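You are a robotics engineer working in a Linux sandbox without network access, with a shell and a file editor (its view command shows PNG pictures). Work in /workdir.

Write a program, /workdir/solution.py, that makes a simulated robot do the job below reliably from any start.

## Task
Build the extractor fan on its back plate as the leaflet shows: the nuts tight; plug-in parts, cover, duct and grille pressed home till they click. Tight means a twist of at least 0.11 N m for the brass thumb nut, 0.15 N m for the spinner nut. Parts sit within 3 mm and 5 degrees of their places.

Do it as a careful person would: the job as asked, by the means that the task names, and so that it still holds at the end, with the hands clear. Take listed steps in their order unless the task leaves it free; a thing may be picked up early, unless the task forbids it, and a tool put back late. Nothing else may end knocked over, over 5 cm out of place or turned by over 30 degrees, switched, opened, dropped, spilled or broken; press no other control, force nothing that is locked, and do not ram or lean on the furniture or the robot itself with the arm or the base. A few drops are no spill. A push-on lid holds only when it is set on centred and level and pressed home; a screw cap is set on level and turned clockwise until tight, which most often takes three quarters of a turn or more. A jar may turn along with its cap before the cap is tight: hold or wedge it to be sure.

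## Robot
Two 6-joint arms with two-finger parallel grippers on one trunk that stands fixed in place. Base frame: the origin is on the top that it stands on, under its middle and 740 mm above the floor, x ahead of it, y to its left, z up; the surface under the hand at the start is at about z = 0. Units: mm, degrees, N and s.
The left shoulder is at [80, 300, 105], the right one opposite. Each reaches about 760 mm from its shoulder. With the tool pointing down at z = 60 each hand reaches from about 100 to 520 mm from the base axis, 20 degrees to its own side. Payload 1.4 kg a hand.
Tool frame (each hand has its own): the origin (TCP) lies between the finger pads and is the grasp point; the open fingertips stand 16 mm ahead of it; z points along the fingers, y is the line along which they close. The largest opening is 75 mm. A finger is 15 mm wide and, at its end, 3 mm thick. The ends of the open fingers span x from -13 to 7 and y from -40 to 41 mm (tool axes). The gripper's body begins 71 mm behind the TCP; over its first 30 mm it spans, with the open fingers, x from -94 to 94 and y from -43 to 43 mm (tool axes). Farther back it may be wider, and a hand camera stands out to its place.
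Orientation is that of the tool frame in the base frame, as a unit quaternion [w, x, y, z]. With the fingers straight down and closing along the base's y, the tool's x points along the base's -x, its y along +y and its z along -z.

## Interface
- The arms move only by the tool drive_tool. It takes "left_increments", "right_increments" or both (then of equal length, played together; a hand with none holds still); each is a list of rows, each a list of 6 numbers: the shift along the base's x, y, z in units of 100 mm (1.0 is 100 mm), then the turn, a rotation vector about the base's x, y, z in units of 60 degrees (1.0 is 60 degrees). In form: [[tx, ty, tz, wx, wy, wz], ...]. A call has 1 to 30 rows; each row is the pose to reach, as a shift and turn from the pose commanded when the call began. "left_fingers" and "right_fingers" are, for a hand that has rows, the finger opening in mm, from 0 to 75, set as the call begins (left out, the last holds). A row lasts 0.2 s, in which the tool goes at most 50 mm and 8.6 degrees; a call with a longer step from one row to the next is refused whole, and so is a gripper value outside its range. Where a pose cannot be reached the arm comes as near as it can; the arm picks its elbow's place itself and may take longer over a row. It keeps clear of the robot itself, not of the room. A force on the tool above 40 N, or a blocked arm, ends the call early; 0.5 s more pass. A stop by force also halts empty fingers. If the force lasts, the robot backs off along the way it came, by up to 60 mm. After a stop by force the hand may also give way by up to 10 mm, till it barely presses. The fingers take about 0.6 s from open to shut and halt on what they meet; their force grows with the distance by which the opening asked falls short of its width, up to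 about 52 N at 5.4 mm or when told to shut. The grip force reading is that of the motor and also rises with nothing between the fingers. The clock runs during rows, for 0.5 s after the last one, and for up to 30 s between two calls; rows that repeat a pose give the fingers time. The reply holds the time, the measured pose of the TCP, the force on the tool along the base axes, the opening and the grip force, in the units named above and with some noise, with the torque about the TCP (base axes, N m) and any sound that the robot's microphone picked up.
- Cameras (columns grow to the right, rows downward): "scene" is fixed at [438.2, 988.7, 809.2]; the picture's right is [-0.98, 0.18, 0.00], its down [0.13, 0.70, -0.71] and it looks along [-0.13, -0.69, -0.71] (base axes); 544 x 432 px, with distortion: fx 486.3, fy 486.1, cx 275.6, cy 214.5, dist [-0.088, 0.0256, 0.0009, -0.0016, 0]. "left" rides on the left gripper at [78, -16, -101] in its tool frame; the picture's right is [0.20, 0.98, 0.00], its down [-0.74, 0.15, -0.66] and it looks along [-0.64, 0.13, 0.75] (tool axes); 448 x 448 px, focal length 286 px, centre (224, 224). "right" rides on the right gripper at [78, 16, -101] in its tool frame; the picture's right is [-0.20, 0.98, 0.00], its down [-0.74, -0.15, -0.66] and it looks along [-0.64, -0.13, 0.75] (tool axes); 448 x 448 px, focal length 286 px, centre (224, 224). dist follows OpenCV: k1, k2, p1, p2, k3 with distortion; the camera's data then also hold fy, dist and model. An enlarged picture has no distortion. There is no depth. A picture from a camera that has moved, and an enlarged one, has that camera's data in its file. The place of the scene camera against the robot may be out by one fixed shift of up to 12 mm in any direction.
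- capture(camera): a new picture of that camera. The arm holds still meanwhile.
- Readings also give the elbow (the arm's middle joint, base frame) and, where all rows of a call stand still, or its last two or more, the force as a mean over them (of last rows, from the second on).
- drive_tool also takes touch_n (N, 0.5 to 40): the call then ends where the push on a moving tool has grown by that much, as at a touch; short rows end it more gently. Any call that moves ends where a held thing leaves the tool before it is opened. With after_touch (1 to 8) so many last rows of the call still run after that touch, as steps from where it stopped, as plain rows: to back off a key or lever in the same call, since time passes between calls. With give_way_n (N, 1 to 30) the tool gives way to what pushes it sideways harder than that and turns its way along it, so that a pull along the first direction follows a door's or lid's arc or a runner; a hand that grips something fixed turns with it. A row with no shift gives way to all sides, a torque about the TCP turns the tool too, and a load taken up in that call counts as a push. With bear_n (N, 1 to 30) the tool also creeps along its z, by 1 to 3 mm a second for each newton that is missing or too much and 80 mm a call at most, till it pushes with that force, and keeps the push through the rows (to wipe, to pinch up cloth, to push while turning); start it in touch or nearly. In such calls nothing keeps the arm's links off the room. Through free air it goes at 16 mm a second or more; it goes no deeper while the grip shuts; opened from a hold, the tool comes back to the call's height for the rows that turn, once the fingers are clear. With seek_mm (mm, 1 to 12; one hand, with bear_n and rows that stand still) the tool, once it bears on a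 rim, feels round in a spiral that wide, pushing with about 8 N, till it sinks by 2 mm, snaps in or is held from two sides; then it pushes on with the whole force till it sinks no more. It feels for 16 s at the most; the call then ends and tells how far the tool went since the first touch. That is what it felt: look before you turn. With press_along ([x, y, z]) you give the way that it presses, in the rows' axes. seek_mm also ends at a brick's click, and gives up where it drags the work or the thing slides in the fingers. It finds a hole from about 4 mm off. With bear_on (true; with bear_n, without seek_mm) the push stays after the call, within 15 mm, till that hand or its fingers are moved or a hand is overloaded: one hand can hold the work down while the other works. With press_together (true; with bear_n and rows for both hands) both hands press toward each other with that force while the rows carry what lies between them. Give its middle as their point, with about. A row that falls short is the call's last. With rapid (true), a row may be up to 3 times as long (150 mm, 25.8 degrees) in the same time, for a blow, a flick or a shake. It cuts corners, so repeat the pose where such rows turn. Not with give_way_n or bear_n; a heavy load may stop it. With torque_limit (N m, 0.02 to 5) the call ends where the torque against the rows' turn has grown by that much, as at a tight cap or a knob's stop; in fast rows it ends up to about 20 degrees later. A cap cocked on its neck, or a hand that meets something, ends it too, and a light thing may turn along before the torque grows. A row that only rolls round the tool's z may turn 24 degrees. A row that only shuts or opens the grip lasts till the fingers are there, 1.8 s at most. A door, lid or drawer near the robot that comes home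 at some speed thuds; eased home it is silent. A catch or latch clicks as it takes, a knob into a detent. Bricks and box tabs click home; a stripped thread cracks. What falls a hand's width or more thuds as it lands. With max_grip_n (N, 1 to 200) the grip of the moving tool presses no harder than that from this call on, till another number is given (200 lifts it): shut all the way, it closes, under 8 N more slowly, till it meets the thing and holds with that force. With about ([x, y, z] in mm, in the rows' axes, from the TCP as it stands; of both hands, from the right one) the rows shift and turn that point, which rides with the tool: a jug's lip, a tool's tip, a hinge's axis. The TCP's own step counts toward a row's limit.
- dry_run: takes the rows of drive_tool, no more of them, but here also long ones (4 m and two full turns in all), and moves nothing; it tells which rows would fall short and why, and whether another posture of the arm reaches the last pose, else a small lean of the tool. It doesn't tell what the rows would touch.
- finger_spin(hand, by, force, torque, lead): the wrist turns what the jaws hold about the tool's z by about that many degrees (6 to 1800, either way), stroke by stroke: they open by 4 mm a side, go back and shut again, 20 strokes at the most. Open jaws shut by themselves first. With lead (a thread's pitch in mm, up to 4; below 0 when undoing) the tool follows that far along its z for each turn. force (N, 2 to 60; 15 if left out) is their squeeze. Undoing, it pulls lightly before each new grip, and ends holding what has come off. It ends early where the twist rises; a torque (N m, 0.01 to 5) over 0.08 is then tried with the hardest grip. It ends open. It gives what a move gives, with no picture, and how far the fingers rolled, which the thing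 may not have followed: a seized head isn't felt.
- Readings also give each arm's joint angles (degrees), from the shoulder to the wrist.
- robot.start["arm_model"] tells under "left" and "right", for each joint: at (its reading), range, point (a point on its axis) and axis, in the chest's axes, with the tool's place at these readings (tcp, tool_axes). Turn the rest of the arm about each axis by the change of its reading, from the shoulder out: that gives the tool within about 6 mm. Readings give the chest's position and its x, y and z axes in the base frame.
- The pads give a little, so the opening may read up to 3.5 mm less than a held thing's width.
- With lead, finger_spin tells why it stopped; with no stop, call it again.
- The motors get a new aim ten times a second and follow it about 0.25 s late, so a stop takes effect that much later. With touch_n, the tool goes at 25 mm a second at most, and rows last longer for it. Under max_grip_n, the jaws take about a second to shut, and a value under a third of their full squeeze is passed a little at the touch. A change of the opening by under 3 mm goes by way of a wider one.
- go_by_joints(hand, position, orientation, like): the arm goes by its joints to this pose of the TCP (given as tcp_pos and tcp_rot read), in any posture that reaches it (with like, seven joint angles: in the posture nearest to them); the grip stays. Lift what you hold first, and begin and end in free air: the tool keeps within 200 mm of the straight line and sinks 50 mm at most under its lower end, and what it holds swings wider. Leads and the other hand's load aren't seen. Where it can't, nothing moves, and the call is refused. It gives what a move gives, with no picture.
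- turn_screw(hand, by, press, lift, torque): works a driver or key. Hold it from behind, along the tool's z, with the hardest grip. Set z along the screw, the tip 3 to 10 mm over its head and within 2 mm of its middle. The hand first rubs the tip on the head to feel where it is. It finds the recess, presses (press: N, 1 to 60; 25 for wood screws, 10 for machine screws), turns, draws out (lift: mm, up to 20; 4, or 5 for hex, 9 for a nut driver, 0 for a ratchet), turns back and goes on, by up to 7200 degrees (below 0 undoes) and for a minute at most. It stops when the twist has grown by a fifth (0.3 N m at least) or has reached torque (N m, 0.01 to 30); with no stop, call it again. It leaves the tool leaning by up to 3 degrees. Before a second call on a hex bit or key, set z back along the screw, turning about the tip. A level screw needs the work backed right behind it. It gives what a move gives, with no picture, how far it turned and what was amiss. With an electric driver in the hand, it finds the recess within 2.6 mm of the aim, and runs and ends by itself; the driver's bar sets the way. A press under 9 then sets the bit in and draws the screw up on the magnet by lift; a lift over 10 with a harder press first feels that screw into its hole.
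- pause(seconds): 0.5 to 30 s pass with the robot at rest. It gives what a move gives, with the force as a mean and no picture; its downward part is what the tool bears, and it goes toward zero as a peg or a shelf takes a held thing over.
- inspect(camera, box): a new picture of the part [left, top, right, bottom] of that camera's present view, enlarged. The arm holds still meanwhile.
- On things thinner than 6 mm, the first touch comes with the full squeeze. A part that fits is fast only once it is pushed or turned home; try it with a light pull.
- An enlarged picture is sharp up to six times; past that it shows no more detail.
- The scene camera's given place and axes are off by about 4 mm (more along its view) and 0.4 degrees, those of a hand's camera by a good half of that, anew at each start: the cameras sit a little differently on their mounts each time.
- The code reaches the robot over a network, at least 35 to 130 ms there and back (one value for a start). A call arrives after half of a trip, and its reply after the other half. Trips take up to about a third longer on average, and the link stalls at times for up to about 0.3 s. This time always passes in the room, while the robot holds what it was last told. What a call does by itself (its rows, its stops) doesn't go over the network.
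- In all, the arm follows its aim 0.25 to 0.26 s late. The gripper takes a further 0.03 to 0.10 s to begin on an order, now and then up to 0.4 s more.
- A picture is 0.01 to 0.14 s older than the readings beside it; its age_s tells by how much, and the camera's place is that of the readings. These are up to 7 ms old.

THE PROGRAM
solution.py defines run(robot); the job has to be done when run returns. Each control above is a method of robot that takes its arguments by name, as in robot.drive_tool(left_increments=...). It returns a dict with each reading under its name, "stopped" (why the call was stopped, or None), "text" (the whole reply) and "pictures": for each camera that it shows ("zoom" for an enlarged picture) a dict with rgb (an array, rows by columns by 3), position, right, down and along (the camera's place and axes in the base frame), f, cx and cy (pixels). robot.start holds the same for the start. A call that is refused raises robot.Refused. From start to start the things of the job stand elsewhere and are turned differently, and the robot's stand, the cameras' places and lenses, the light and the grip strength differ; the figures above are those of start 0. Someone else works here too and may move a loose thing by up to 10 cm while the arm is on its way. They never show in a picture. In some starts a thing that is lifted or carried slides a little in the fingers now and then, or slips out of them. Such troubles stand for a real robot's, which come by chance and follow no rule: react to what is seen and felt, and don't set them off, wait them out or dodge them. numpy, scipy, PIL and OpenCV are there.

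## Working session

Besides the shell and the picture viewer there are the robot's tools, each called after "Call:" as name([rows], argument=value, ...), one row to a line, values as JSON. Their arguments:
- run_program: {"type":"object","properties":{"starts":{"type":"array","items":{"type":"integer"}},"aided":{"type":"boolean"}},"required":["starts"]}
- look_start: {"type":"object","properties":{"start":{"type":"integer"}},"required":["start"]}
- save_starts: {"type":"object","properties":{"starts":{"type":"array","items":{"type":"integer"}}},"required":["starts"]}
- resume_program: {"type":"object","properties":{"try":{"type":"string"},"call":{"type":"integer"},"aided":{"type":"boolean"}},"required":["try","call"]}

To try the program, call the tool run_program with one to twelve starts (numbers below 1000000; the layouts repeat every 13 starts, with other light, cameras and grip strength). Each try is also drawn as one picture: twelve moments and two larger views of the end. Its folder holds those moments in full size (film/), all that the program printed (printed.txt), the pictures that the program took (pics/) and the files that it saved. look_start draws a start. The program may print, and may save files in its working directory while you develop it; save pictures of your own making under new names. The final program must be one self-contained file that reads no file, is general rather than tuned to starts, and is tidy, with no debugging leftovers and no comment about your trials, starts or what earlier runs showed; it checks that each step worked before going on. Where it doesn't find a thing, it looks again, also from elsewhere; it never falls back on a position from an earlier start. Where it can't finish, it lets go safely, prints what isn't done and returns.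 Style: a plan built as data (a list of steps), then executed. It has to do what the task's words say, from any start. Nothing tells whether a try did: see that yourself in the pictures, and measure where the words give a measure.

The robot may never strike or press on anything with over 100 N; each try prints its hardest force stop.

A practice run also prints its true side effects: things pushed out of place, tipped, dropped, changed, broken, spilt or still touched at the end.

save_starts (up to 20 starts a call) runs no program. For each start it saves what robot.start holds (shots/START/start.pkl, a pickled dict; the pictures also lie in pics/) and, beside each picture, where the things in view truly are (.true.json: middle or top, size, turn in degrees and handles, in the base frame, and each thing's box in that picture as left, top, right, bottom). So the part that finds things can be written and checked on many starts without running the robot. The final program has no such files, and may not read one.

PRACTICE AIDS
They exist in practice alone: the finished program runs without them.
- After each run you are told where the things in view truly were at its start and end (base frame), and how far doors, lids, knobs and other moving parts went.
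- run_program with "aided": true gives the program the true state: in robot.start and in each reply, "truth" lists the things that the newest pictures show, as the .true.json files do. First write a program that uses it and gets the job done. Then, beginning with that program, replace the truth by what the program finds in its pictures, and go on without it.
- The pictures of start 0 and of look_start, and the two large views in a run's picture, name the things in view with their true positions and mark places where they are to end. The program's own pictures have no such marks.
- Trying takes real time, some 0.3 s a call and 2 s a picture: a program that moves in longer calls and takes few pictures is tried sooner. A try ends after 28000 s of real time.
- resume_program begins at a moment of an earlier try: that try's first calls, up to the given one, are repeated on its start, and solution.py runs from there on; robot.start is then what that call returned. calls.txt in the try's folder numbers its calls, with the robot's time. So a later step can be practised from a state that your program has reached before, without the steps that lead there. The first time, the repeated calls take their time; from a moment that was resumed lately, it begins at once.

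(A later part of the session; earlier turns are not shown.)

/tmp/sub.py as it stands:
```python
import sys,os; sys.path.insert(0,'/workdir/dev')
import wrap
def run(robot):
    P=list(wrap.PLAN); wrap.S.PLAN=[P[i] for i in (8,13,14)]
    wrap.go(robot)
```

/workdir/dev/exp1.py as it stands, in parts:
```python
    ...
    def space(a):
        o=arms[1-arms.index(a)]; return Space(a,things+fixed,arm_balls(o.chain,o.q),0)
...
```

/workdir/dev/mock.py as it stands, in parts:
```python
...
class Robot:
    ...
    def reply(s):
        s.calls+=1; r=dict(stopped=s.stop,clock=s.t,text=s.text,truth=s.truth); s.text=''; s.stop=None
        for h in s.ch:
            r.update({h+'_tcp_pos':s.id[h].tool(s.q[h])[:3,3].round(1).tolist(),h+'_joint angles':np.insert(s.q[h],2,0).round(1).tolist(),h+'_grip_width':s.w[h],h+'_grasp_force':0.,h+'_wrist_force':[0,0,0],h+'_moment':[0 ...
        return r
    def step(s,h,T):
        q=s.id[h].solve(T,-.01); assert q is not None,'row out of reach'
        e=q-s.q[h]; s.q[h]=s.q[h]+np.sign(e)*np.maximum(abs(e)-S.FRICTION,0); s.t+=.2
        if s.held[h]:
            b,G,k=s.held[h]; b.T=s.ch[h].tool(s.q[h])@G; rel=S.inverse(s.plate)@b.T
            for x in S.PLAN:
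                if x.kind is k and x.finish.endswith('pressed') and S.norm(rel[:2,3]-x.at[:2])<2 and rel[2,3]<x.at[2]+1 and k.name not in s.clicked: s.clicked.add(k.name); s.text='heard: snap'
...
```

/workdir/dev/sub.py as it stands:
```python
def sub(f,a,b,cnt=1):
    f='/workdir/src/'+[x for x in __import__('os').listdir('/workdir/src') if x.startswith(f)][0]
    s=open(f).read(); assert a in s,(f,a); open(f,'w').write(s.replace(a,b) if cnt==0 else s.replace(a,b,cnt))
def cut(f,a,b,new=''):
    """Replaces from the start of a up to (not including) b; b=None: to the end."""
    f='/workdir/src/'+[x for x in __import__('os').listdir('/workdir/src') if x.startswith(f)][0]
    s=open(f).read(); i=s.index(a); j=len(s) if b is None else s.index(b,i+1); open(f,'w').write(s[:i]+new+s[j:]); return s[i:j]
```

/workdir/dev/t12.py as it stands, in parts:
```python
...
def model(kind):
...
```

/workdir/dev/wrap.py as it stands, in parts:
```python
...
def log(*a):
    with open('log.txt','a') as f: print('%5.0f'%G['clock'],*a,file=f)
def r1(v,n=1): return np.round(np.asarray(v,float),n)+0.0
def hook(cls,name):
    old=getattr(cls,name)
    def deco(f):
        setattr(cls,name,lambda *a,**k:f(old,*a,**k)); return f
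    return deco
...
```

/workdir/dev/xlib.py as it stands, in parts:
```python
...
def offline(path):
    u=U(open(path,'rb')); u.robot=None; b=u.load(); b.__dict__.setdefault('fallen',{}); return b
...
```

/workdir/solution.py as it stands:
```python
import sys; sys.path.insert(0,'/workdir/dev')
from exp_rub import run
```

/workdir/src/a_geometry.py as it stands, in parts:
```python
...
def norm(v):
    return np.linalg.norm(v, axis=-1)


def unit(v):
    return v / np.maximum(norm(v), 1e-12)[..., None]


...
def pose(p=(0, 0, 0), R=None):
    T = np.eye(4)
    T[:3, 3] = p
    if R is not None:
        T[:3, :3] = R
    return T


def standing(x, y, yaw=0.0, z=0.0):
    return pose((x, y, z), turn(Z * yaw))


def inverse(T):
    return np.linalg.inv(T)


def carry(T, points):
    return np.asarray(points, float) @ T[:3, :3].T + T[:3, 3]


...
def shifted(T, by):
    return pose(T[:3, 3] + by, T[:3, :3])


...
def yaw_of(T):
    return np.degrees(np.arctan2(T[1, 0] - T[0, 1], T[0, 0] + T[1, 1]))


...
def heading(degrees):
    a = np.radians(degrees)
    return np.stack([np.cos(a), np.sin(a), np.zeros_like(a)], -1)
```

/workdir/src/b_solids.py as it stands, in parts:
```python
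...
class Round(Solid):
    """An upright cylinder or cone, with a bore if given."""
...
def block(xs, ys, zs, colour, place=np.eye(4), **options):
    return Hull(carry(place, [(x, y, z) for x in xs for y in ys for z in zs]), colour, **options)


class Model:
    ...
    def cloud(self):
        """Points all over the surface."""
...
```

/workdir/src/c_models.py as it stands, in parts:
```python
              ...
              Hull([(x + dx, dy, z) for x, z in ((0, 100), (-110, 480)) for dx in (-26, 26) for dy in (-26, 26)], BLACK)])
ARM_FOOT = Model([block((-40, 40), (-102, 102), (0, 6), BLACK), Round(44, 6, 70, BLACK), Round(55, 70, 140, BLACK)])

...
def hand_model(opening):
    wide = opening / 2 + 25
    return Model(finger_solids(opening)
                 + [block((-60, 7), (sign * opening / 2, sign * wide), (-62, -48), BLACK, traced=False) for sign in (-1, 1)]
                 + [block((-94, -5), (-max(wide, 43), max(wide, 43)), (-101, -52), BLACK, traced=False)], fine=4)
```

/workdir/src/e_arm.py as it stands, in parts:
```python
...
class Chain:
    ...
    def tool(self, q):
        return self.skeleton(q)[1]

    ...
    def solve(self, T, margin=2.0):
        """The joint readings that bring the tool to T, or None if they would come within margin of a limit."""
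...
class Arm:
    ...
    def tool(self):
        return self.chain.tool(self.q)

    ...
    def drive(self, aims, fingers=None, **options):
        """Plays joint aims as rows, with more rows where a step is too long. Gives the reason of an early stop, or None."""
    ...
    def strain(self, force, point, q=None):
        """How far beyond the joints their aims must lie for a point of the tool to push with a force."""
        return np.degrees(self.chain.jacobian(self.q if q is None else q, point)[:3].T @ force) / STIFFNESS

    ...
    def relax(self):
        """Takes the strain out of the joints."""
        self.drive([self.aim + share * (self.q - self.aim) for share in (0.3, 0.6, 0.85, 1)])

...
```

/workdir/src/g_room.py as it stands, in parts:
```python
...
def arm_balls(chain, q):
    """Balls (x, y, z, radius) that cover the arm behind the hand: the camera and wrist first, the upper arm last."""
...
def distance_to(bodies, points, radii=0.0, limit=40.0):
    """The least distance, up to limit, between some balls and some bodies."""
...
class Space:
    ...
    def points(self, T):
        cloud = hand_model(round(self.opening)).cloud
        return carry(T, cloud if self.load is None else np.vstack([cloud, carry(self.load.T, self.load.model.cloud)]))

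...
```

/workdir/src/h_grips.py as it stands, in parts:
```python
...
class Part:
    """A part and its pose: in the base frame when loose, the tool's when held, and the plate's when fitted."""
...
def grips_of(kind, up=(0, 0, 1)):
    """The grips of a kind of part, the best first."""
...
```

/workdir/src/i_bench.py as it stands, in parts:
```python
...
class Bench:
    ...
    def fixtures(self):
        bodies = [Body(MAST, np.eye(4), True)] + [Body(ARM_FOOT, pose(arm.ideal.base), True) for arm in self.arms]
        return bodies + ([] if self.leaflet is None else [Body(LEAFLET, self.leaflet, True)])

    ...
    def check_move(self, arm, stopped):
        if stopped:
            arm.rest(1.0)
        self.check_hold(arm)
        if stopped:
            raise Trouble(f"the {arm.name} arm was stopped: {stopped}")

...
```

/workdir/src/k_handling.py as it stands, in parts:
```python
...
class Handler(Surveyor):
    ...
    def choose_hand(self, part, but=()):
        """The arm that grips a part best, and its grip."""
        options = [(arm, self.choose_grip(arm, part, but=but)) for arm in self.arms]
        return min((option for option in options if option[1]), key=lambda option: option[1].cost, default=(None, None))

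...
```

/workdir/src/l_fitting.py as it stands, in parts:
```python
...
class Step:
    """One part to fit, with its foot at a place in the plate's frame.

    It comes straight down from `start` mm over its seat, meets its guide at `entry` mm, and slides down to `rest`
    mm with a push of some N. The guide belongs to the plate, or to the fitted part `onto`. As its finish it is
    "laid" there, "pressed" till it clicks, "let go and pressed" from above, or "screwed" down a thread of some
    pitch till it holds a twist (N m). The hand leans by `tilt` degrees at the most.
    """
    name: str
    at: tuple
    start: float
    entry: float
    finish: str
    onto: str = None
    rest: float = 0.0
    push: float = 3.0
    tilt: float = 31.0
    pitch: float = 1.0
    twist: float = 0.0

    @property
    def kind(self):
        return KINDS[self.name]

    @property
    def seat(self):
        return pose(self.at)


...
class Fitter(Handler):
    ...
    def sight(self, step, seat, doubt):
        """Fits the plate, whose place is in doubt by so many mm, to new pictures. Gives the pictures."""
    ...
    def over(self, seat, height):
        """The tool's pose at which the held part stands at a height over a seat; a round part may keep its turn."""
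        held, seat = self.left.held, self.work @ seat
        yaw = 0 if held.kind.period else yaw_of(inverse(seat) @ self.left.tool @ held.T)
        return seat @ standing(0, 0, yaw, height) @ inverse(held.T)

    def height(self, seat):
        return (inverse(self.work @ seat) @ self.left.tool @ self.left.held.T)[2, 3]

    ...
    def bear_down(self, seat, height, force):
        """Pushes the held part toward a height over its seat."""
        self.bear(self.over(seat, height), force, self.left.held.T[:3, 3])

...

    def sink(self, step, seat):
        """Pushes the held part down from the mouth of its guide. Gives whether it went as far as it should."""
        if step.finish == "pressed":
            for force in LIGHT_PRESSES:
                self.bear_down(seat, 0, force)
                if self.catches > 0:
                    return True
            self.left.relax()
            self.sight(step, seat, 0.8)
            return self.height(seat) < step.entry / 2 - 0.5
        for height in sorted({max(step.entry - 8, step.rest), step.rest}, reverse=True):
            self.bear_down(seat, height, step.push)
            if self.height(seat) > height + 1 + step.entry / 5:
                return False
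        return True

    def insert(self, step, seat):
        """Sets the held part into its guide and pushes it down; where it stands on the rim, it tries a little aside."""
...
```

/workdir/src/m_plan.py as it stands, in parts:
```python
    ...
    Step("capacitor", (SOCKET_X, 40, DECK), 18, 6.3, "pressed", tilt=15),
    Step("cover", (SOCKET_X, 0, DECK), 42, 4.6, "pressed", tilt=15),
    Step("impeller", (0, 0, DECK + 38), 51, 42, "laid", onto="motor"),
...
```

```bash
cd /workdir && cat dev/wrap.py | cut -c1-220; cat dev/xlib.py | cut -c1-200
```

```text
"""Logging around the program: log.txt, dNNN.pkl (fits, drawn on demand by dev/d.py), states."""
from xlib import *
import traceback
G=dict(clock=0,n=0,pics=0,calls=0,b=None); fits=[]
def log(*a):
    with open('log.txt','a') as f: print('%5.0f'%G['clock'],*a,file=f)
def r1(v,n=1): return np.round(np.asarray(v,float),n)+0.0
def hook(cls,name):
    old=getattr(cls,name)
    def deco(f):
        setattr(cls,name,lambda *a,**k:f(old,*a,**k)); return f
    return deco
@hook(Arm,'note')
def _(old,a,reply):
    old(a,reply); G['clock']=reply['clock']; G['calls']+=1; e=extra(a)
    if e and G['calls']>2 or reply.get('stopped'): log('      reply',a.name,'w',a.opening,r1(a.tool[:3,3]),'F',reply[a.name+'_wrist_force'],'|',reply['stopped'],'|',[x[:150] for x in e])
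    return reply
@hook(Arm,'picture')
def _(old,a,box=None):
    v=old(a,box); G['pics']+=1; v.no=G['pics']; return v
@hook(Arm,'pulse')
def _(old,a,step):
    q=a.q; st=a.pulse_start.copy(); old(a,step); G['pulses']=G.get('pulses',0)+1
    open('pulses.txt','a').write(json.dumps([a.name,q.tolist(),step.tolist(),(a.q-q).tolist(),st.tolist(),a.held and a.held.kind.name])+'\n')
@hook(Arm,'follow')
def _(old,a,path,*p,**k):
    q0=a.q; r=old(a,path,*p,**k)
    if not r: open('lags.txt','a').write(json.dumps([a.name,a.held and a.held.kind.name,a.q.tolist(),(a.q-path[-1]).tolist(),np.sign(path[-1]-([q0]+list(path))[-2]).tolist(),(a.strain(Z,a.held.body().middle) if a.held el
    return r
@hook(Arm,'trim')
def _(old,a,goal,point,*p,**k):
    G['pulses']=0; r=old(a,goal,point,*p,**k); e=gap(goal@pose(point),a.tool@pose(point))
    log('    trim',G['pulses'],'pulses, off',r1(e),*(('droop',r1(a.droop)) if a.droop.any() else ())); return r
@hook(S,'fit')
def _(old,views,cam,t,o,*a):
    r=old(views,cam,t,o,*a); fits.append((views,cam,[x.moved(r.move) for x in t],o,r)); del fits[:-20]
    if t[0].model is PLATE: G['plate']=r; G['views']=views
    return r
KEY={id(m):k for k,m in MODELS.items()}|{id(PLATE):'plate',id(LEAFLET):'leaflet',id(MAST):'mast',id(ARM_FOOT):'foot'}
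def dump(b,arm,views,targets):
    G['n']+=1; os.makedirs('d',exist_ok=True)
    with open('d/%03d.pkl'%G['n'],'wb') as f:
        pickle.dump(dict(pics=[v.no for v in views],cam=arm.camera,tool=arm.tool,opening=arm.opening,targets=[(KEY[id(t.model)],t.T) for t in targets],
            loose=[(p.kind.name,p.T) for p in b.loose],held=arm.held and (arm.held.kind.name,arm.held.T),work=b.work,fitted=[(p.kind.name,p.T) for p in b.fitted]),f)
    return 'd%03d'%G['n']
def listing(b): return ' '.join('%s(%.0f,%.0f|%.2f)'%(p.kind.name[:4],*p.T[:2,3],p.merit) for p in sorted(b.loose,key=lambda p:p.kind.name))
@hook(Surveyor,'look')
def _(old,b,arm):
    l=old(b,arm); log('    look',arm.name,'pic',l.view.no,r1(arm.camera[:3,3],0)); return l
@hook(Surveyor,'notice')
def _(old,b,look,*a,**k):
    was=list(b.loose); old(b,look,*a,**k); f=lambda p:'%s(%.0f,%.0f|%.2f)'%(p.kind.name,*p.T[:2,3],p.merit)+('' if p.upright else 'up%s'%r1(p.T[2,:3]))
    near=lambda p,L:any(q.kind is p.kind and norm(q.T[:2,3]-p.T[:2,3])<15 for q in L)
    new=[f(p) for p in b.loose if not near(p,was)]; gone=[f(p) for p in was if not near(p,b.loose)]
    if new or gone: log('    notice pic',look.view.no,'+',*new,'-',*gone)
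@hook(Surveyor,'survey')
def _(old,b):
    G['b']=b; old(b); log('SURVEY',len(b.looks),'looks',len(b.gauge.sightings),'sightings; plate',r1(b.plate[:2,3]),r1(yaw_of(b.plate)),'leaflet',b.leaflet is not None and (r1(b.leaflet[:2,3]),r1(yaw_of(b.leaflet))),list
@hook(Surveyor,'measure_loose')
def _(old,b,arm,part,span):
    fits.clear(); T,rise,r=old(b,arm,part,span)
    log('   loose',part.kind.name,'m %.2f'%r.match,r.count,'moved',r1(gap(part.T,T)),'rise %.1f'%rise,'up',r1(T[2,:3]),dump(b,arm,fits[-1][0],[Body(part.kind.model,shifted(T,rise*Z))]) if fits else ''); return T,rise,r
@hook(Handler,'pick')
def _(old,b,arm,part,grip):
    log('  pick',arm.name,part.kind.name,r1(part.T[:2,3],0),'tilt',grip.tilt,'skew',round(yaw_of(grip.askew)),*(() if part.upright else ('up',r1(part.T[2,:3]),'->',r1(grip.ends)))); old(b,arm,part,grip)
    log('   held w',arm.opening,'m %.2f'%arm.held.merit,'off',r1(gap(inverse(grip.T),arm.held.T)),dump(b,arm,fits[-1][0],[arm.held.body(arm.tool)]))
@hook(Handler,'watch_held')
def _(old,b,arm,view,others):
    fits.clear(); T=arm.held.T; m=old(b,arm,view,others); G['held']=m
    if len(fits)>1: log('   WATCH m %.2f'%fits[0][4].match,'best %.2f'%max(f[4].match for f in fits[1:]),'moved',r1(gap(T,arm.held.T)),dump(b,arm,[view],[arm.held.body(arm.tool)]))
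    return m
@hook(Handler,'put_down')
def _(old,b,arm,*a):
    log('  put_down',arm.name,arm.held.kind.name); p=old(b,arm,*a); log('   put at',r1(p.T[:2,3],0),'up',r1(p.T[2,:3]),[t for t in tru(arm,p.kind.name.split()[-1]) if norm(t[0]-p.centre)<40]); return p
@hook(Fitter,'sight')
def _(old,b,step,seat,doubt):
    w=b.work; a=b.left; fits.clear()
    try: views=old(b,step,seat,doubt)
    except Trouble:
        log('   sight FAILED m %.2f'%G['plate'].match,dump(b,a,G['views'],[Body(PLATE,b.work)]+[p.body(b.work) for p in b.fitted]+([a.held.body(a.tool)] if a.held else []))); raise
    r=G['plate']
    d=dump(b,a,views,[Body(PLATE,b.work)]+[p.body(b.work) for p in b.fitted]+([a.held.body(a.tool)] if a.held else []))
    rel=inverse(b.work@seat)@a.tool@a.held.T if a.held else None
    log('   sight m %.2f'%r.match,r.count,'jump',r1(gap(w@seat,b.work@seat)[:3]),*(('held %.2f'%G['held'],'rel',r1(rel[:3,3]),'lean',r1(np.degrees(rel[:2,2])),'yaw %.1f'%yaw_of(rel)) if a.held else ()),d); return views
@hook(Fitter,'fit_fitted')
def _(old,b,part,views,doubt):
    T,r=old(b,part,views,doubt); log('   fitted?',part.kind.name,'m %.2f'%r.match,r.count,'off',r1(gap(part.T,T)),'sd',r1(r.spread)); return T,r
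@hook(Fitter,'bear_down')
def _(old,b,seat,h,force):
    a=b.left; old(b,seat,h,force); rel=inverse(b.work@seat)@a.tool@a.held.T
    log('   push to',h,force,'N -> rel',r1(rel[:3,3]),'F',a.reply['left_wrist_force'],'catches',b.catches,'w',a.opening)
@hook(Arm,'drive')
def _(old,a,aims,fingers=None,**k):
    r=old(a,aims,fingers,**k)
    if fingers==0 and not a.held and 'max_grip_n' in k and G.get('screw'): log('    stroke',k,'z %.1f'%a.tool[2,3],'q6 %.0f'%a.q[5],'w',a.opening,'g',a.reply[a.name+'_grasp_force'],'Mz',a.reply[a.name+'_moment'][2],[t fo
    return r
@hook(Fitter,'install')
def _(old,b,step):
    log('STEP',PLAN.index(step),step.name)
    try: old(b,step)
    except (Stuck,Trouble,b.robot.Refused) as e: log('TROUBLE',repr(e),[f.name for f in traceback.extract_tb(e.__traceback__) if f.name not in('_','<lambda>')]); raise
    save(b,'s%02d'%PLAN.index(step),False)
@hook(Fitter,'screw')
def _(old,b,step,seat):
    G['screw']=1
    try: old(b,step,seat)
    finally: G['screw']=0
class Stop(BaseException): pass
LIMIT=dict(clock=3600,tries=7)
@hook(Fitter,'empty_hands')
def _(old,b):
    G['tries']=G.get('tries',0)+1
    if G['clock']>LIMIT['clock']: log('TIME LIMIT'); raise Stop
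    old(b)
    if G['tries']>LIMIT['tries'] and G.get('step'): raise Stop
@hook(Arm,'allows')
def _(old,a,path):
    r=old(a,path)
    if not r: log('    guard refuses',a.name,r1(path[-1],0))
    return r
@hook(Fitter,'press_on')
def _(old,b,button,wanted):
    old(b,button,wanted); log('   press_on',r1(button[:3,3]),'catches',b.catches)
@hook(Fitter,'persist')
def _(old,b,action,*a):
    if not a: return old(b,action)
    G['tries']=0; G['step']=1; step=a[0]
    try: old(b,action,step)
    except Stop:
        if G['clock']>LIMIT['clock']: raise
        log('SKIPPED',step.name); print('SKIPPED',step.name); save(b,'skip%02d'%PLAN.index(step),False)
        if step.name in('motor',): raise
    finally: G['step']=0
def go(robot):
    S.print=lambda *a:(log('PRINT',*a),'Fitted' in str(a[0])[:7] or print(*a))
    t=time.process_time()
    try: S.run(robot)
    except Stop: pass
    except BaseException:
        log('CRASH',traceback.format_exc())
        if G['b']: save(G['b'],'crash',False)
        raise
    log('END cpu %.0f'%(time.process_time()-t),G['calls'],'calls',G['pics'],'pics',__import__('resource').getrusage(0).ru_maxrss//1024,'MB')
"""Helpers for experiments: from xlib import *"""
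import sys,os,pickle,time,json; sys.path.insert(0,'/workdir/dev')
from mock import S,NAMES,lib
globals().update({k:v for k,v in vars(S).items() if not k.startswith('__')})
def truth_parts(b,layout):
    for t in json.load(open(f'/workdir/shots/{layout}/pics/000_scene.true.json'))['things']:
        T=standing(*t['centre'][:2],t['yaw'])
        if 'leaflet' in t['name']: b.leaflet=T
        else: b.loose.append(Part(KINDS[NAMES[t['name']]],T@pose((0,-11*(t['name']=='fan motor'),0)),0.8))
class P(pickle.Pickler):
    def persistent_id(s,o):
        if o is s.robot: return 'robot'
        if isinstance(o,Kind): return o.name
    def reducer_override(s,o):
        if isinstance(o,View): return (_view,(o.rgb,o.f,o.centre,o.read))
        return NotImplemented
def _view(rgb,f,c,read): return View(dict(rgb=rgb,f=f,cx=c[0]+.5,cy=c[1]+.5,position=read[:3,3],right=read[:3,0],down=read[:3,1],along=read[:3,2]))
class U(pickle.Unpickler):
    def persistent_load(s,i): return s.robot if i=='robot' else KINDS[i]
def save(b,name,looks=True):
    for a in b.arms: a.reply={k:v for k,v in a.reply.items() if k!='pictures'}
    keep=b.looks
    if not looks: b.looks=[replace(l,view=None) for l in keep]
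    with open(name+'.state','wb') as f: p=P(f); p.robot=b.robot; p.dump(b)
    b.looks=keep
def restore(robot,path):
    u=U(open(path,'rb')); u.robot=robot; b=u.load()
    r=robot.pause(seconds=0.5)
    for a in b.arms:
        q=a.q; a.note(r)
        if abs(q-a.q).max()>.25: print('restore: q differs',a.name,a.q-q)
    return b
def offline(path):
    u=U(open(path,'rb')); u.robot=None; b=u.load(); b.__dict__.setdefault('fallen',{}); return b
def show(views,cam,targets,others,name):
    lib.sheet([lib.overlay(S,v,cam,targets,others,2) for v in views],name,2)
def extra(a): return [l for l in a.reply['text'].split('\n') if l and ('out of reach' in l or not l.startswith(('left','right','clock','chest','stops so far')))]
def tru(a,name): return [(t['centre'],t['yaw'],t['tilt']) for t in a.reply.get('truth',[]) if name in t['name']]
def pic(path):
    from PIL import Image
    p=json.load(open(path.replace('.png','.json'))); p['rgb']=np.array(Image.open(path).convert('RGB')); return View(p)
def layout_of(robot):
    mine={(t['name'],tuple(t['centre'])) for t in robot.start['truth']}
    return max(range(13),key=lambda l:len(mine&{(t['name'],tuple(t['centre'])) for t in json.load(open(f'/workdir/shots/{l}/pics/000_scene.true.json'))['things']}))
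```

```bash
cd /workdir && cp -r src backup/src_054 && cat > /tmp/e.py <<'EOF'
import sys; sys.path.insert(0,'/workdir/dev')
from sub import *
sub('l_','''    def sink(self, step, seat):
        """Pushes the held part down from the mouth of its guide. Gives whether it went as far as it should."""
        if step.finish == "pressed":
            for force in LIGHT_PRESSES:
                self.bear_down(seat, 0, force)
                if self.catches > 0:
                    return True
            self.left.relax()
            self.sight(step, seat, 0.8)
            return self.height(seat) < step.entry / 2 - 0.5
''','''    def rub(self, step, seat):
        """Rubs the held part round, with a light push, on the mouth of its guide; an edge that hangs beside it is drawn in."""
        arm, place = self.left, self.work @ seat
        rim = carry(inverse(place) @ arm.tool @ arm.held.T, step.kind.model.corners * (1, 1, 0))
        low = rim[rim[:, 2].argmin()]
        shove = 3.0 * (low[2] < step.entry - 1.5) * place[:3, :3] @ unit((rim.mean(0) - low) * (1, 1, 0))
        path = []
        for angle in np.linspace(0, 540, 30):
            share = min(angle / 180, (540 - angle) / 60, 1)
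            aside = standing(*3.5 * share * heading(angle)[:2], 4 * np.sin(np.radians(angle / 0.3)))
            q = arm.chain.solve(self.over(seat @ aside, 0), -1.0)
            if q is not None:
                path.append(q + arm.strain(share * shove - 3.5 * Z, arm.held.T[:3, 3], q))
        if len(path) > 1:
            lead = FRICTION * (1, 0, 1, 1, 1, 1) * np.clip(np.gradient(path, axis=0) / 0.02, -1, 1)
            self.check_move(arm, arm.drive(path + lead))

    def press_in(self, step, seat):
        """Presses or rubs the held part into its guide. Gives whether it has clicked, or has at least gone in."""
        for rubbing in range(step.rubs + 1):
            if rubbing:
                self.rub(step, seat)
            for force in LIGHT_PRESSES[:0 if rubbing else 2 if step.rubs else 3]:
                if self.catches < 1:
                    self.bear_down(seat, 0, force)
            if self.catches > 0:
                return True
            self.left.relax()
            self.sight(step, seat, 0.8)
            if self.height(seat) < step.entry / 2 - 0.5:
                return True
        return False

    def sink(self, step, seat):
        """Pushes the held part down from the mouth of its guide. Gives whether it went as far as it should."""
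        if step.finish == "pressed":
            return self.press_in(step, seat)
''')
sub('l_','''    pitch till it holds a twist (N m). The hand leans by `tilt` degrees at the most.
''','''    pitch till it holds a twist (N m). A part with a close fit may need some `rubs` to find its guide. The hand
    leans by `tilt` degrees at the most.
''')
sub('l_','''    tilt: float = 31.0
''','''    rubs: int = 0
    tilt: float = 31.0
''')
sub('m_','''42, 4.6, "pressed", tilt=15),''','''42, 4.6, "pressed", rubs=3, tilt=15),''')
sub('i_','''pose(arm.ideal.base), True)''','''pose(arm.chain.base * (1, 1, 0)), True)''')
sub('c_','''block((-40, 40), (-102, 102), (0, 6), BLACK), Round(44, 6, 70, BLACK)''','''block((-37, 37), (-101, 101), (0, 6), BLACK), Round(39, 6, 70, BLACK)''')
EOF
python /tmp/e.py; cat >> dev/wrap.py <<'EOF'
@hook(Fitter,'rub')
def _(old,b,step,seat):
    a=b.left; old(b,step,seat); rel=inverse(b.work@seat)@a.tool@a.held.T
    log('   rub -> rel',r1(rel[:3,3]),'F',a.reply['left_wrist_force'],'catches',b.catches)
EOF
cat > /tmp/t.py <<'EOF'
import sys; sys.path.insert(0,'/workdir/dev')
from xlib import *
import mock
b=offline('/workdir/runs/051_start70/skip02.state'); b.robot=mock.Robot(0)
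for a in b.arms: a.robot=b.robot
print([a.chain.base for a in b.arms])
for p in b.loose:
    if p.kind.name=='grommet':
        print(p.T[:3,3]); t=time.time(); arm,g=b.choose_hand(p); print(arm and arm.name,g and g.tilt,time.time()-t)
        for dx in (0,-4,-8,-12):
          for dy in (0,-11,25):
            p2=Part(p.kind,shifted(p.T,np.array([dx,dy,0.])),0.8); b.loose.remove(p); b.loose.append(p2)
            arm,g=b.choose_hand(p2); print(dx,dy,arm and arm.name,g and g.tilt); b.loose.remove(p2); b.loose.append(p)
        break
EOF
timeout 300 python /tmp/t.py; grep -n "fixtures" src/*.py
```

```text
[array([ 55.23, 301.58,   2.25]), array([  63.93, -305.84,    0.31])]
[118.22 310.64   0.  ]
None None 0.9435040950775146
0 0 None None
0 -11 None None
0 25 left 31
-4 0 None None
-4 -11 None None
-4 25 None None
-8 0 None None
-8 -11 None None
-8 25 None None
-12 0 None None
-12 -11 None None
-12 25 None None
src/i_bench.py:37:    def fixtures(self):
src/i_bench.py:50:        return self.fixtures() + self.assembly(unsure) + [part.body(unsure=unsure) for part in self.loose if part not in but]
src/j_survey.py:226:        others = self.fixtures() + self.assembly(True) + [arm.held.body(arm.tool, True) for arm in self.arms if arm.held]
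```

```bash
cd /workdir && cat src/j_survey.py
```

```text
# ---------------------------------------------------------------------------------------------- finding things

LEAFLET_FACE = np.array([(x, -96.5 + 151.5 * s, 265 * s) for x in range(-205, 206, 10) for s in np.linspace(0.01, 0.99, 30)])
FAINT, LIKELY, SURE = 0.06, 0.3, 0.5


@dataclass(eq=False)
class Look:
    """A wide picture of the table, with the posture of the robot as it was taken."""
    arm: Arm
    q: np.ndarray
    opening: float
    balls: np.ndarray
    view: View = None

    @property
    def camera(self):
        return self.arm.chain.camera(self.q)

    @property
    def hand(self):
        return Body(hand_model(round(self.opening)), self.arm.chain.tool(self.q), unsure=True)

    def hidden(self, bodies, rays):
        """For rays from the camera, whether the robot or one of the bodies is in the way."""
        eye = self.camera[:3, 3]
        to_balls = self.balls[:, :3] - eye
        along = rays @ to_balls.T
        return ((cast([self.hand] + bodies, eye, rays)[2] >= 0)
                | ((along > 0) & (norm(to_balls) ** 2 - along ** 2 < (self.balls[:, 3] + 8) ** 2)).any(1))

    def sees(self, point, bodies):
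        """Whether a point is in plain sight."""
        local = carry(inverse(self.camera), point)
        return norm(local[:2]) < 0.72 * local[2] and not self.hidden(bodies, unit(point - self.camera[:3, 3])[None])[0]

    def shows(self, bodies):
        """How well each cell of the table is shown."""
        shown = clearness(self.camera)
        near = np.flatnonzero(shown)
        shown[near] *= np.where(self.hidden(bodies, unit(CELLS[near] - self.camera[:3, 3])), 0.1, 1)
        return shown

    def unexplained(self, bodies):
        """A mask of the pixels that show neither the robot nor one of the bodies."""
        grid = np.mgrid[1.5:WIDE_SIZE:4, 1.5:WIDE_SIZE:4].T
        hidden = self.hidden(bodies, self.view.rays(grid.reshape(-1, 2)) @ self.camera[:3, :3].T).reshape(grid.shape[:2])
        return cv2.dilate(np.kron(hidden, np.ones((4, 4))), np.ones((7, 7))) == 0

    def evidence(self, hues, unexplained):
        """A picture that is 1 where one of some hues shows, -1 where the bare table shows, and 0 elsewhere."""
        masks = self.view.hues
        return (sum(masks[hue] for hue in hues) - masks["table"].astype(int)).astype(np.float32) * unexplained

    def bare(self, body, unexplained):
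        """The share of a body in whose place the picture shows the bare table."""
        local = carry(inverse(self.camera) @ body.T, body.model.cloud)
        pixels = self.view.project(local)
        pixels = pixels[self.view.holds(pixels) & (local[:, 2] > 20)].round().astype(int)
        size = 2 * int(5 * self.view.f / norm(local.mean(0))) + 3
        table = cv2.erode(self.view.hues["table"].astype(np.uint8), np.ones((size, size))) & unexplained
        return table[pixels[:, 1], pixels[:, 0]].sum() / len(local)

    def overlap(self, body, evidence, reach):
        """Slides a body's shape over the evidence by up to reach pixels. Gives the best agreement, and the body there."""
        view, camera = self.view, self.camera
        local = carry(inverse(camera) @ body.T, body.model.corners)
        pixels = view.project(local).clip(-40, WIDE_SIZE + 40)
        step = max(1.0, np.ptp(pixels, axis=0).max() / 40)
        pad, size = int(reach / step), (np.ptp(pixels, axis=0) / step).astype(int) + 10
        grid = pixels.min(0) + step * (np.mgrid[-pad:size[0] + pad, -pad:size[1] + pad].T - 4)
        own = grid[pad:pad + size[1], pad:pad + size[0]]
        inside = cast([body], camera[:3, 3], view.rays(own.reshape(-1, 2)) @ camera[:3, :3].T)[2].reshape(size[::-1]) >= 0
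        if local[:, 2].min() < 20 or not inside.any():
            return 0.0, body
        near, far = (cv2.dilate(inside.astype(np.float32), np.ones((n, n))) for n in (3, 7))
        shape = inside / inside.sum() - (far - near) / max((far - near).sum(), 1)
        scores = cv2.matchTemplate((view.sample(grid, evidence) * view.holds(grid)).astype(np.float32),
                                   shape.astype(np.float32), cv2.TM_CCORR)
        _, score, _, best = cv2.minMaxLoc(scores)
        at = view.project(carry(inverse(camera), body.middle)) + step * (np.array(best) - pad)
        return score / 2, body.moved(pose(view.spot(camera, at, body.middle[2]) - body.middle))

    def trial(self, kind, rest, seed, evidence, reach, others):
        """The part that best explains the evidence around a pixel, if it rests on the table with some turn."""
        at = self.view.spot(self.camera, seed, Part(kind, kind.resting(rest, Z)).centre[2])
        bodies = [Body(kind.model, kind.resting(R, at)) for R in kind.turns(rest, 6)]
        score, body = max((self.overlap(body, evidence, reach) for body in bodies), key=lambda option: option[0])
        if score < 0.3:
            return None
        body = self.overlap(body, evidence, 6)[1]
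        result = fit([self.view], self.camera, [body], [self.hand] + others, pose(body.middle), [6, 6, 1, 0.2, 0.2, 12], [5, 3, 2, 1])
        score = self.overlap(body.moved(result.move), evidence, 0)[0]
        nearness = min(1, 1.1 - norm(at - self.camera[:3, 3]) / 2500)
        return Part(kind, kind.settled(result.move @ body.T, rest[2]), score * result.match * nearness * (0.9 + 0.1 * max(rest[2, 2], 0)))

    def parts(self, rests, others):
        """Parts that may be in this picture besides the other bodies; rests gives the turns that each kind may have."""
        camera, unexplained = self.camera, self.unexplained(others)
        for kind in rests:
            evidence = self.evidence(kind.hues, unexplained)
            for patch in patches(cv2.morphologyEx((evidence > 0).astype(np.uint8), cv2.MORPH_OPEN, np.ones((2, 2))), 25):
                spots = self.view.spot(camera, patch, kind.model.middle[2])
                near = (norm(spots - camera[:3, 3]) < 620) & (abs(spots - CELLS.mean(0)) < np.ptp(CELLS, axis=0) / 2 + 40).all(1)
                if near.sum() < 25:
                    continue
                width = self.view.f * kind.bulk / np.median(carry(inverse(camera), spots[near])[:, 2])
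                if not 0.3 < near.sum() / width ** 2 < (5 if kind.bulk < 40 else 20):
                    continue
                reach = max(width / 2, 10)
                tiles = np.unique((patch[near] - patch[near].min(0)) // int(3.5 * reach), axis=0, return_inverse=True)[1].ravel()
                for tile, rest in product(np.flatnonzero(np.bincount(tiles) > 0.25 * width ** 2), rests[kind]):
                    part = self.trial(kind, rest, patch[near][tiles == tile].mean(0), evidence, reach, others)
                    if part:
                        yield part

    def leaflets(self):
        """Poses of the leaflet that the straight borders of the bare table suggest."""
        view, camera = self.view, self.camera
        table = cv2.morphologyEx(view.hues["table"].astype(np.uint8), cv2.MORPH_OPEN, np.ones((5, 5)))
        for contour in cv2.findContours(table, cv2.RETR_LIST, cv2.CHAIN_APPROX_NONE)[0]:
            corners = cv2.approxPolyDP(contour, 2.5, True)[:, 0]
            for ends in zip(corners, np.roll(corners, -1, 0)):
                a, b = sorted(view.spot(camera, np.array(ends), 0), key=lambda p: -np.arctan2(*(p - camera[:3, 3])[1::-1]))
                if norm(ends[0] - ends[1]) > 35 and 50 < norm(b - a) < 470 and view.holds(np.mean(ends, 0), 5):
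                    for corner, x in ((a, -210), (b, 210)):
                        yield standing(*corner[:2], np.degrees(np.arctan2(*(b - a)[1::-1]))) @ standing(-x, 96.5)

    def printed(self, others, leaflets):
        """For each pose of the leaflet, how much of the picture shows print on its face, less what shows none."""
        blue = tone(self.view.smooth[..., 2])
        busy = cv2.blur(abs(blue - cv2.blur(blue, (7, 7))), (15, 15)) > 0.03
        evidence = np.where(self.view.hues["table"], -2, np.where(busy, 1, -0.5)) * self.unexplained(others)
        local = np.array([carry(inverse(self.camera) @ T, LEAFLET_FACE) for T in leaflets])
        pixels, facing = self.view.project(local), unit(np.cross(local[:, 1] - local[:, 0], local[:, -1] - local[:, 0]))
        size = np.maximum(0, (local * facing[:, None]).sum(-1)) * 300 ** 2 / norm(local) ** 3
        return (self.view.sample(pixels, evidence.astype(np.float32)) * size * self.view.holds(pixels) * (local[..., 2] > 20)).mean(1)


def gaze(chain, target, yaw, pitch, lean, distance):
    """Joint angles at which the camera sees a target from a distance, in the part of its picture above the fingers."""
    out = target - chain.base
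    R = turn(Z * np.degrees(np.arctan2(out[1], out[0]))) @ turn(-Y * pitch) @ turn(X * lean) @ turn(Z * yaw) @ DOWN
    return chain.solve(pose(target - R @ carry(chain.mount, distance * unit(np.array([0, -0.45, 1.0]))), R), 4.0)


@lru_cache(None)
def lookouts(name):
    """Postures from which an arm can look over the table, and how well each one shows each cell."""
    chain, postures, shown = Chain(name, FLAW_MEAN), [], []
    for azimuth, r, z, tilt, yaw in product(range(-75, 91, 15), (200, 270, 350, 430, 510), (160, 240), (0, 15, 30, 45), (-100, -50, 0, 50, 100)):
        azimuth *= -chain.side
        q = chain.solve(pose(chain.base + r * heading(azimuth) + z * Z, turn(Z * azimuth) @ turn(-Y * tilt) @ turn(Z * yaw) @ DOWN), 5.0)
        if q is not None:
            postures.append(q)
            shown.append(clearness(chain.camera(q)))
    return np.array(postures), np.array(shown)


def clearness(camera):
    """How well a hand's camera shows each cell of the table: near, from above, and clear of the fingers."""
    local = carry(inverse(camera), CELLS)
    u, v = (local[:, :2] / np.maximum(local[:, 2:], 1)).T
    steep = (camera[2, 3] - CELLS[:, 2]) / norm(local)
    return ((abs(u) < 0.7) & (v > -0.7) & (v < 0.75 * abs(u) - 0.1) & (v < 0.35)) * np.clip(
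        np.minimum((640 - norm(local)) / 340, (steep - 0.35) / 0.3), 0, 1)


class Surveyor(Bench):
    """Finds the things on the table, and the flaws of the arms."""

    def __init__(self, robot):
        super().__init__(robot)
        self.looks = []

    def outlook(self, arm, q, opening):
        other = self.other(arm)
        return Look(arm, q, opening, np.vstack([arm_balls(other.chain, other.q), arm_balls(arm.chain, q)[11:]]))

    def look(self, arm):
        look = replace(self.outlook(arm, arm.q, arm.opening), view=arm.picture())
        self.looks.append(look)
        self.unseen = 0.03 + 0.97 * self.unseen * (1 - 0.85 * look.shows(self.scenery()))
        return look

    def interest(self):
        """How much each cell is worth a look: where a part may be, and most where one has been seen badly."""
        reach = np.min([norm(CELLS - arm.chain.base) for arm in self.arms], 0)
        chance = np.clip((780 - reach) / 100, 0, 1)
        if self.plate is not None:
            chance *= 0.1 + around(self.plate[:3, 3], 300)
        taken = self.scenery(but=[part for part in self.loose if part.merit < SURE]) + self.walls()
        chance *= np.min([body.model.distance(carry(inverse(body.T), CELLS - 6 * Z)) for body in taken], 0) > 8
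        return self.unseen * (chance + sum(150 * (1 - part.merit) ** 4 * around(part.T[:3, 3], 25) for part in self.loose))

    def look_around(self, interest, arms):
        """Looks from the free posture that shows most of the cells of interest and has not been used lately."""
        options = []
        for arm in arms:
            postures, shown = lookouts(arm.name)
            ease = 1 / (1 + abs(postures - arm.q).max(1) / 300)
            for look in self.looks:
                ease *= (look.arm is not arm) | (abs(postures - look.q).max(1) > 20)
            space = self.space(arm)
            for k in islice((k for k in np.argsort(-ease * (shown @ interest)) if space.free(postures[k], 30, 100)), 25):
                options.append((ease[k] * self.outlook(arm, postures[k], 10).shows(self.scenery()) @ interest, arm, postures[k]))
        for _, arm, q in sorted(options, key=lambda option: -option[0]):
            if self.way(arm, q):
                self.travel(arm, q, None if arm.held else 10)
                return self.look(arm)
        raise Trouble("there is no place to look from")

    def lacking(self, kind):
        """How many parts of a kind are neither fitted, nor held, nor seen well."""
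        sure = [part for part in self.loose if part.merit >= SURE] + self.fitted + [arm.held for arm in self.arms if arm.held]
        return kind.count - sum(part.kind is kind for part in sure)

    def rests(self, kind):
        """The turns with which a part of a kind may rest on the table."""
        return [np.eye(3)] + [turn(fall) for fall in kind.falls if kind in self.fallen]

    def notice(self, look, least=LIKELY):
        """Brings the list of loose parts up to date with a look; a lacking part is listed if it has the least merit."""
        others = self.fixtures() + self.assembly(True) + [arm.held.body(arm.tool, True) for arm in self.arms if arm.held]
        unexplained = look.unexplained(others)
        for part in self.loose:
            bare = look.bare(part.body(), unexplained)
            if part.merit >= SURE > part.merit * (1 - bare) ** 2:
                self.unseen = np.maximum(self.unseen, 3 * around(part.T[:3, 3], 70))
            part.merit *= (1 - bare) ** 2
        kinds = [kind for kind in KINDS.values() if sum(part.kind is kind for part in self.fitted) < kind.count]
        self.sift(list(look.parts({kind: self.rests(kind) for kind in kinds}, others)), look)
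        others += [part.body(unsure=True) for part in self.loose if part.merit >= SURE]
        self.sift(list(look.parts({kind: self.rests(kind) for kind in kinds if self.lacking(kind) > 0}, others)), look, least)

    def sift(self, found, look, least=LIKELY):
        """Keeps those of the known and the newly found parts that no better one clashes with."""
        old, self.loose, eye = self.loose, [], look.camera[:3, 3]
        for part in sorted(old + found, key=lambda part: -part.merit):
            body, better = part.body(), [other.body() for other in self.loose]
            twins = [other for other in self.loose if other.kind is part.kind and norm(other.centre - part.centre) < part.kind.bulk / 2]
            if part.merit < least or twins or distance_to(better, carry(body.T, body.model.cloud)) < 0:
                continue
            if part in old or part.merit > 0.7 or cast(better, eye, unit(body.middle - eye)[None])[2][0] < 0:
                self.loose.append(part)

    def measure_loose(self, arm, part, span):
        """Fits a loose part to a close picture, in all the ways that it may rest.

        Gives its pose on the table, how much higher than that it is seen, and the fit.
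        """
        kind, camera = part.kind, arm.camera
        view = self.close_view(arm, np.vstack([carry(part.T, kind.model.corners) + span * d for d in (X, -X, Y, -Y)]))
        others = [self.hand(arm)] + self.scenery(but=[part], unsure=True)
        best, least, pixel = None, -np.inf, view.project(carry(inverse(camera), part.centre))
        rests = [part.T[:3, :3]] + [rest for rest in self.rests(kind) if kind in self.fallen and rest[2] @ part.up < 0.99]
        for R in (R for rest in rests for R in kind.turns(rest, 6)):
            height = Part(kind, kind.resting(R, Z)).centre[2]
            body = Body(kind.model, kind.resting(R, view.spot(camera, pixel, height)))
            body = body.moved(slid_across(view, camera, body, others, body.middle, span))
            spin = 6 if kind.period or abs(R[2, 2]) < 0.5 else 0.01
            result = fit([view], camera, [body], others, pose(body.middle), [5, 5, 3, 0.3, 0.3, spin], [3, 2, 1.2, 0.8])
            seen = Part(kind, result.move @ body.T)
            merit = result.merit(3) - ((seen.centre[2] - height) / 11) ** 2
            if merit > least:
                best = kind.facing(kind.settled(seen.T, R[2]), part.T[:3, 2]), seen.centre[2] - height, result
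                least = merit + 0.02
        return best

    def look_closer(self, look):
        """Takes enlarged pictures of the doubtful parts that the newest look shows."""
        for part in self.loose:
            if part.merit < SURE and self.lacking(part.kind) > 0 and look.sees(part.body().middle, self.scenery(but=[part])):
                T, _, found = self.measure_loose(look.arm, part, 12)
                if found.merit(2.4) > POOR:
                    part.T, part.merit = T, max(found.match, SURE)
                else:
                    part.merit *= 0.8
        self.sift([], look)

    def search(self, wanted, tries, least=LIKELY):
        """Looks around, so many times at the most, for as long as something is wanted."""
        for _ in range(tries):
            if not wanted():
                break
            look = self.look_around(self.interest(), self.arms)
            self.notice(look, least)
            self.look_closer(look)

    def find(self, kind):
        """The loose parts of a kind, the one that was seen best first."""
        def found():
            return sorted((part for part in self.loose if part.kind is kind and part.merit >= SURE), key=lambda part: -part.merit)

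        self.search(lambda: not found(), 4)
        if not found():
            self.fallen.setdefault(kind, Z)
        self.search(lambda: not found(), 30, FAINT)
        for part in found():
            part.T = kind.facing(part.T, self.fallen.get(kind, Z))
        return found()

    def find_leaflet(self):
        """Puts the leaflet where all looks so far agree with it best, if they show enough of it."""
        self.leaflet = None
        leaflets = [T for look in self.looks for T in look.leaflets() if 450 < T[0, 3] < 950]
        if leaflets:
            merits = sum(look.printed(self.scenery(unsure=True), leaflets) for look in self.looks)
            if merits.max() > 0.3:
                self.leaflet = leaflets[merits.argmax()]

    def sight_plate(self, look):
        """Adds a picture to those that gauge its arm, if it shows the plate."""
        found = acquire_plate(look.view, look.camera, look.arm.chain.mount, look.opening, self.gauge.plate)
        if found:
            self.gauge.sightings.append(Sighting(look.arm, look.q, found[0], found[1].spread, found[1].match))
            self.gauge.solve()
            self.plate = self.gauge.plate

    def viewpoints(self, arm, target):
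        """Free postures from which an arm's camera looks down at a point, and the arm's weight takes up its play."""
        space = self.space(arm)
        ways = product((0, -35, 35, -70, 70, -100, 100), (0, 15, 30, 45), (0, -20, 20), (220, 280, 340))
        return [q for q in (gaze(arm.chain, target, *way) for way in ways)
                if space.free(q, 30, 60) and q[1] > -42 and unit(arm.chain.camera(q)[:3, 3] - target)[2] > 0.55]

    def calibrate(self, arm, wanted):
        """Looks at the plate from postures that differ as much as they can."""
        options = self.viewpoints(arm, carry(self.plate, (25, 0, DECK)))
        for _ in range(wanted + 5):
            taken = [s.q for s in self.gauge.sightings if s.arm is arm]
            if len(taken) >= wanted or not options:
                break
            novelty = [min(norm((q - old) * (1, 1, 1, 1, 1.5, 0.5)) for old in taken or [arm.q]) for q in options]
            q = options.pop(np.argmax(novelty))
            if self.way(arm, q):
                self.travel(arm, q)
                self.sight_plate(self.look(arm))

    def draw_in(self):
        """Lifts the hands from where they start, and parks them."""
        for arm in self.arms:
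            arm.anchor()
            arm.follow([self.space(arm).raised(arm.q, 140, 300), PARKED], fingers=10)

    def known_table(self):
        """The part of the table that lies between the things on it."""
        points = [body.T[:3, 3] for body in self.scenery(but=[part for part in self.loose if part.merit < SURE])]
        points += list(carry(self.plate, PLATE.solids[0].corners))
        return Hull([(x, y, z) for x, y, _ in points for z in (-100, 0)], TABLE, step=99)

    def survey(self):
        """Finds the plate, the leaflet and the parts, keeping out of the room that has not been seen yet."""
        for _ in range(25):
            if self.plate is None:
                self.sight_plate(self.look_around(self.interest() * (0.2 + around(400 * X, 200)), self.arms))
        if self.plate is None:
            raise Stuck("the back plate is not to be seen")
        for arm in self.arms:
            self.park(self.other(arm))
            self.calibrate(arm, 3)
        for _ in range(8):
            self.find_leaflet()
            if self.leaflet is not None:
                break
            self.look_around(self.interest() * (CELLS[:, 0] > 450), self.arms)
        self.unknown = [LOW_AIR]
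        for arm, views in ((self.right, 5), (self.left, 6)):
            self.park(self.other(arm))
            self.calibrate(arm, views)
        self.find_leaflet()
        for look in self.looks:
            self.notice(look)
        self.unseen = np.prod([1 - 0.85 * look.shows(self.scenery()) for look in self.looks], 0)
        self.looks = deque(self.looks, 12)
        self.search(lambda: any(self.lacking(kind) > 0 for kind in KINDS.values()), 20)
        self.unknown, self.table = [], self.known_table()
```

```bash
cd /workdir && cat > /tmp/t.py <<'EOF'
import sys; sys.path.insert(0,'/workdir/dev')
from xlib import *
import mock
b=offline('/workdir/runs/051_start70/skip02.state'); b.robot=mock.Robot(0)
for a in b.arms: a.robot=b.robot
p=[p for p in b.loose if p.kind.name=='grommet'][0]; arm=b.left
print([(x.kind.name,x.T[:2,3].round()) for x in b.loose])
res=[]
for g in grips_of(p.kind):
    qs=[arm.chain.solve(g.on(p.T,g.back*s),3.0) for s in (0,.5,1)]
    if any(q is None for q in qs): continue
    sp=b.space(arm,g.opening,[p],False); worst=(99,)
    for k,q in enumerate(qs):
        T,balls=arm.chain.tool(q),arm_balls(arm.chain,q); pts=sp.points(T)
        bf=np.flatnonzero(hand_model(round(sp.opening)).cloud[:,2]<-40)
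        c={'hand%d'%i:distance_to([bd],pts) for i,bd in enumerate(sp.bodies)}
        c|={'ball%d_%d'%(j,i):distance_to([bd],balls[j:j+1,:3],balls[j:j+1,3]) for i,bd in enumerate(sp.bodies) for j in range(11)}
        c['floor']=min((balls[:11,2]-balls[:11,3]).min(),pts[bf,2].min())-4
        coarse=np.c_[pts[::12],np.full(len(pts[::12]),8.0)]
        one,other=np.vstack([coarse,balls[:4]]),balls[12:]
        c['self']=(norm(one[:,None,:3]-other[:,:3])-one[:,3:]-other[:,3]).min()
        s=sorted(c,key=c.get)[:2]
        worst=min(worst,(round(c[s[0]],1),k,s[0],round(c[s[1]],1),s[1]))
    res.append((worst,g.tilt,round(yaw_of(g.on(p.T))),g.fits,qs[0].round()))
for r in sorted(res,key=lambda r:-r[0][0])[:12]: print(r)
EOF
timeout 300 python /tmp/t.py
```

```text
[('timer', array([253.,  -6.])), ('grommet', array([118., 311.])), ('duct', array([467., 340.])), ('grille', array([256., 441.])), ('impeller', array([ 468., -140.])), ('thumb nut', array([535., 160.])), ('thumb nut', array([177., -50.])), ('capacitor', array([ 275., -218.])), ('motor', array([ 319., -136.])), ('thumb nut', array([122., -52.])), ('damp sensor', array([ 478., -291.])), ('cover', array([658., -78.])), ('spinner nut', array([104.,  72.])), ('grommet', array([ 506., -139.]))]
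((np.float64(0.2), 0, 'hand1', np.float64(4.0), 'ball0_1'), 31, 77, np.True_, array([-56.,  -1., 147.,  65.,  79.,  17.]))
((np.float64(-0.1), 0, 'self', np.float64(1.6), 'ball0_1'), 31, 65, np.True_, array([-47.,   1., 145.,  66.,  80.,  14.]))
((np.float64(-2.4), 0, 'floor', np.float64(-0.3), 'self'), 38, 65, np.True_, array([-49.,  10., 142.,  67.,  79.,  12.]))
((np.float64(-2.4), 0, 'floor', np.float64(3.4), 'self'), 38, 77, np.True_, array([-58.,   8., 144.,  66.,  78.,  14.]))
((np.float64(-2.4), 0, 'floor', np.float64(-0.5), 'hand1'), 38, 89, np.True_, array([-67.,   5., 147.,  65.,  76.,  16.]))
((np.float64(-4.4), 0, 'self', np.float64(-2.4), 'floor'), 38, 53, np.True_, array([-40.,  11., 140.,  68.,  81.,   9.]))
((np.float64(-5.1), 0, 'hand1', np.float64(-0.7), 'ball0_1'), 24, 77, np.True_, array([-54., -10., 149.,  65.,  80.,  20.]))
((np.float64(-5.7), 0, 'ball0_1', np.float64(1.8), 'hand1'), 24, 65, np.True_, array([-45.,  -8., 148.,  65.,  81.,  17.]))
((np.float64(-5.8), 0, 'hand1', np.float64(6.1), 'ball0_1'), 31, 89, np.True_, array([-65.,  -4., 149.,  65.,  77.,  20.]))
((np.float64(-6.3), 0, 'self', np.float64(-1.1), 'ball0_1'), 31, 53, np.True_, array([-39.,   3., 143.,  66.,  82.,  11.]))
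((np.float64(-6.4), 0, 'hand1', np.float64(-5.9), 'ball0_1'), 15, 65, np.True_, array([-42., -20., 151.,  64.,  84.,  21.]))
((np.float64(-7.4), 1, 'hand1', np.float64(8.4), 'self'), 38, 101, np.True_, array([-77.,   3., 150.,  65.,  75.,  18.]))
```

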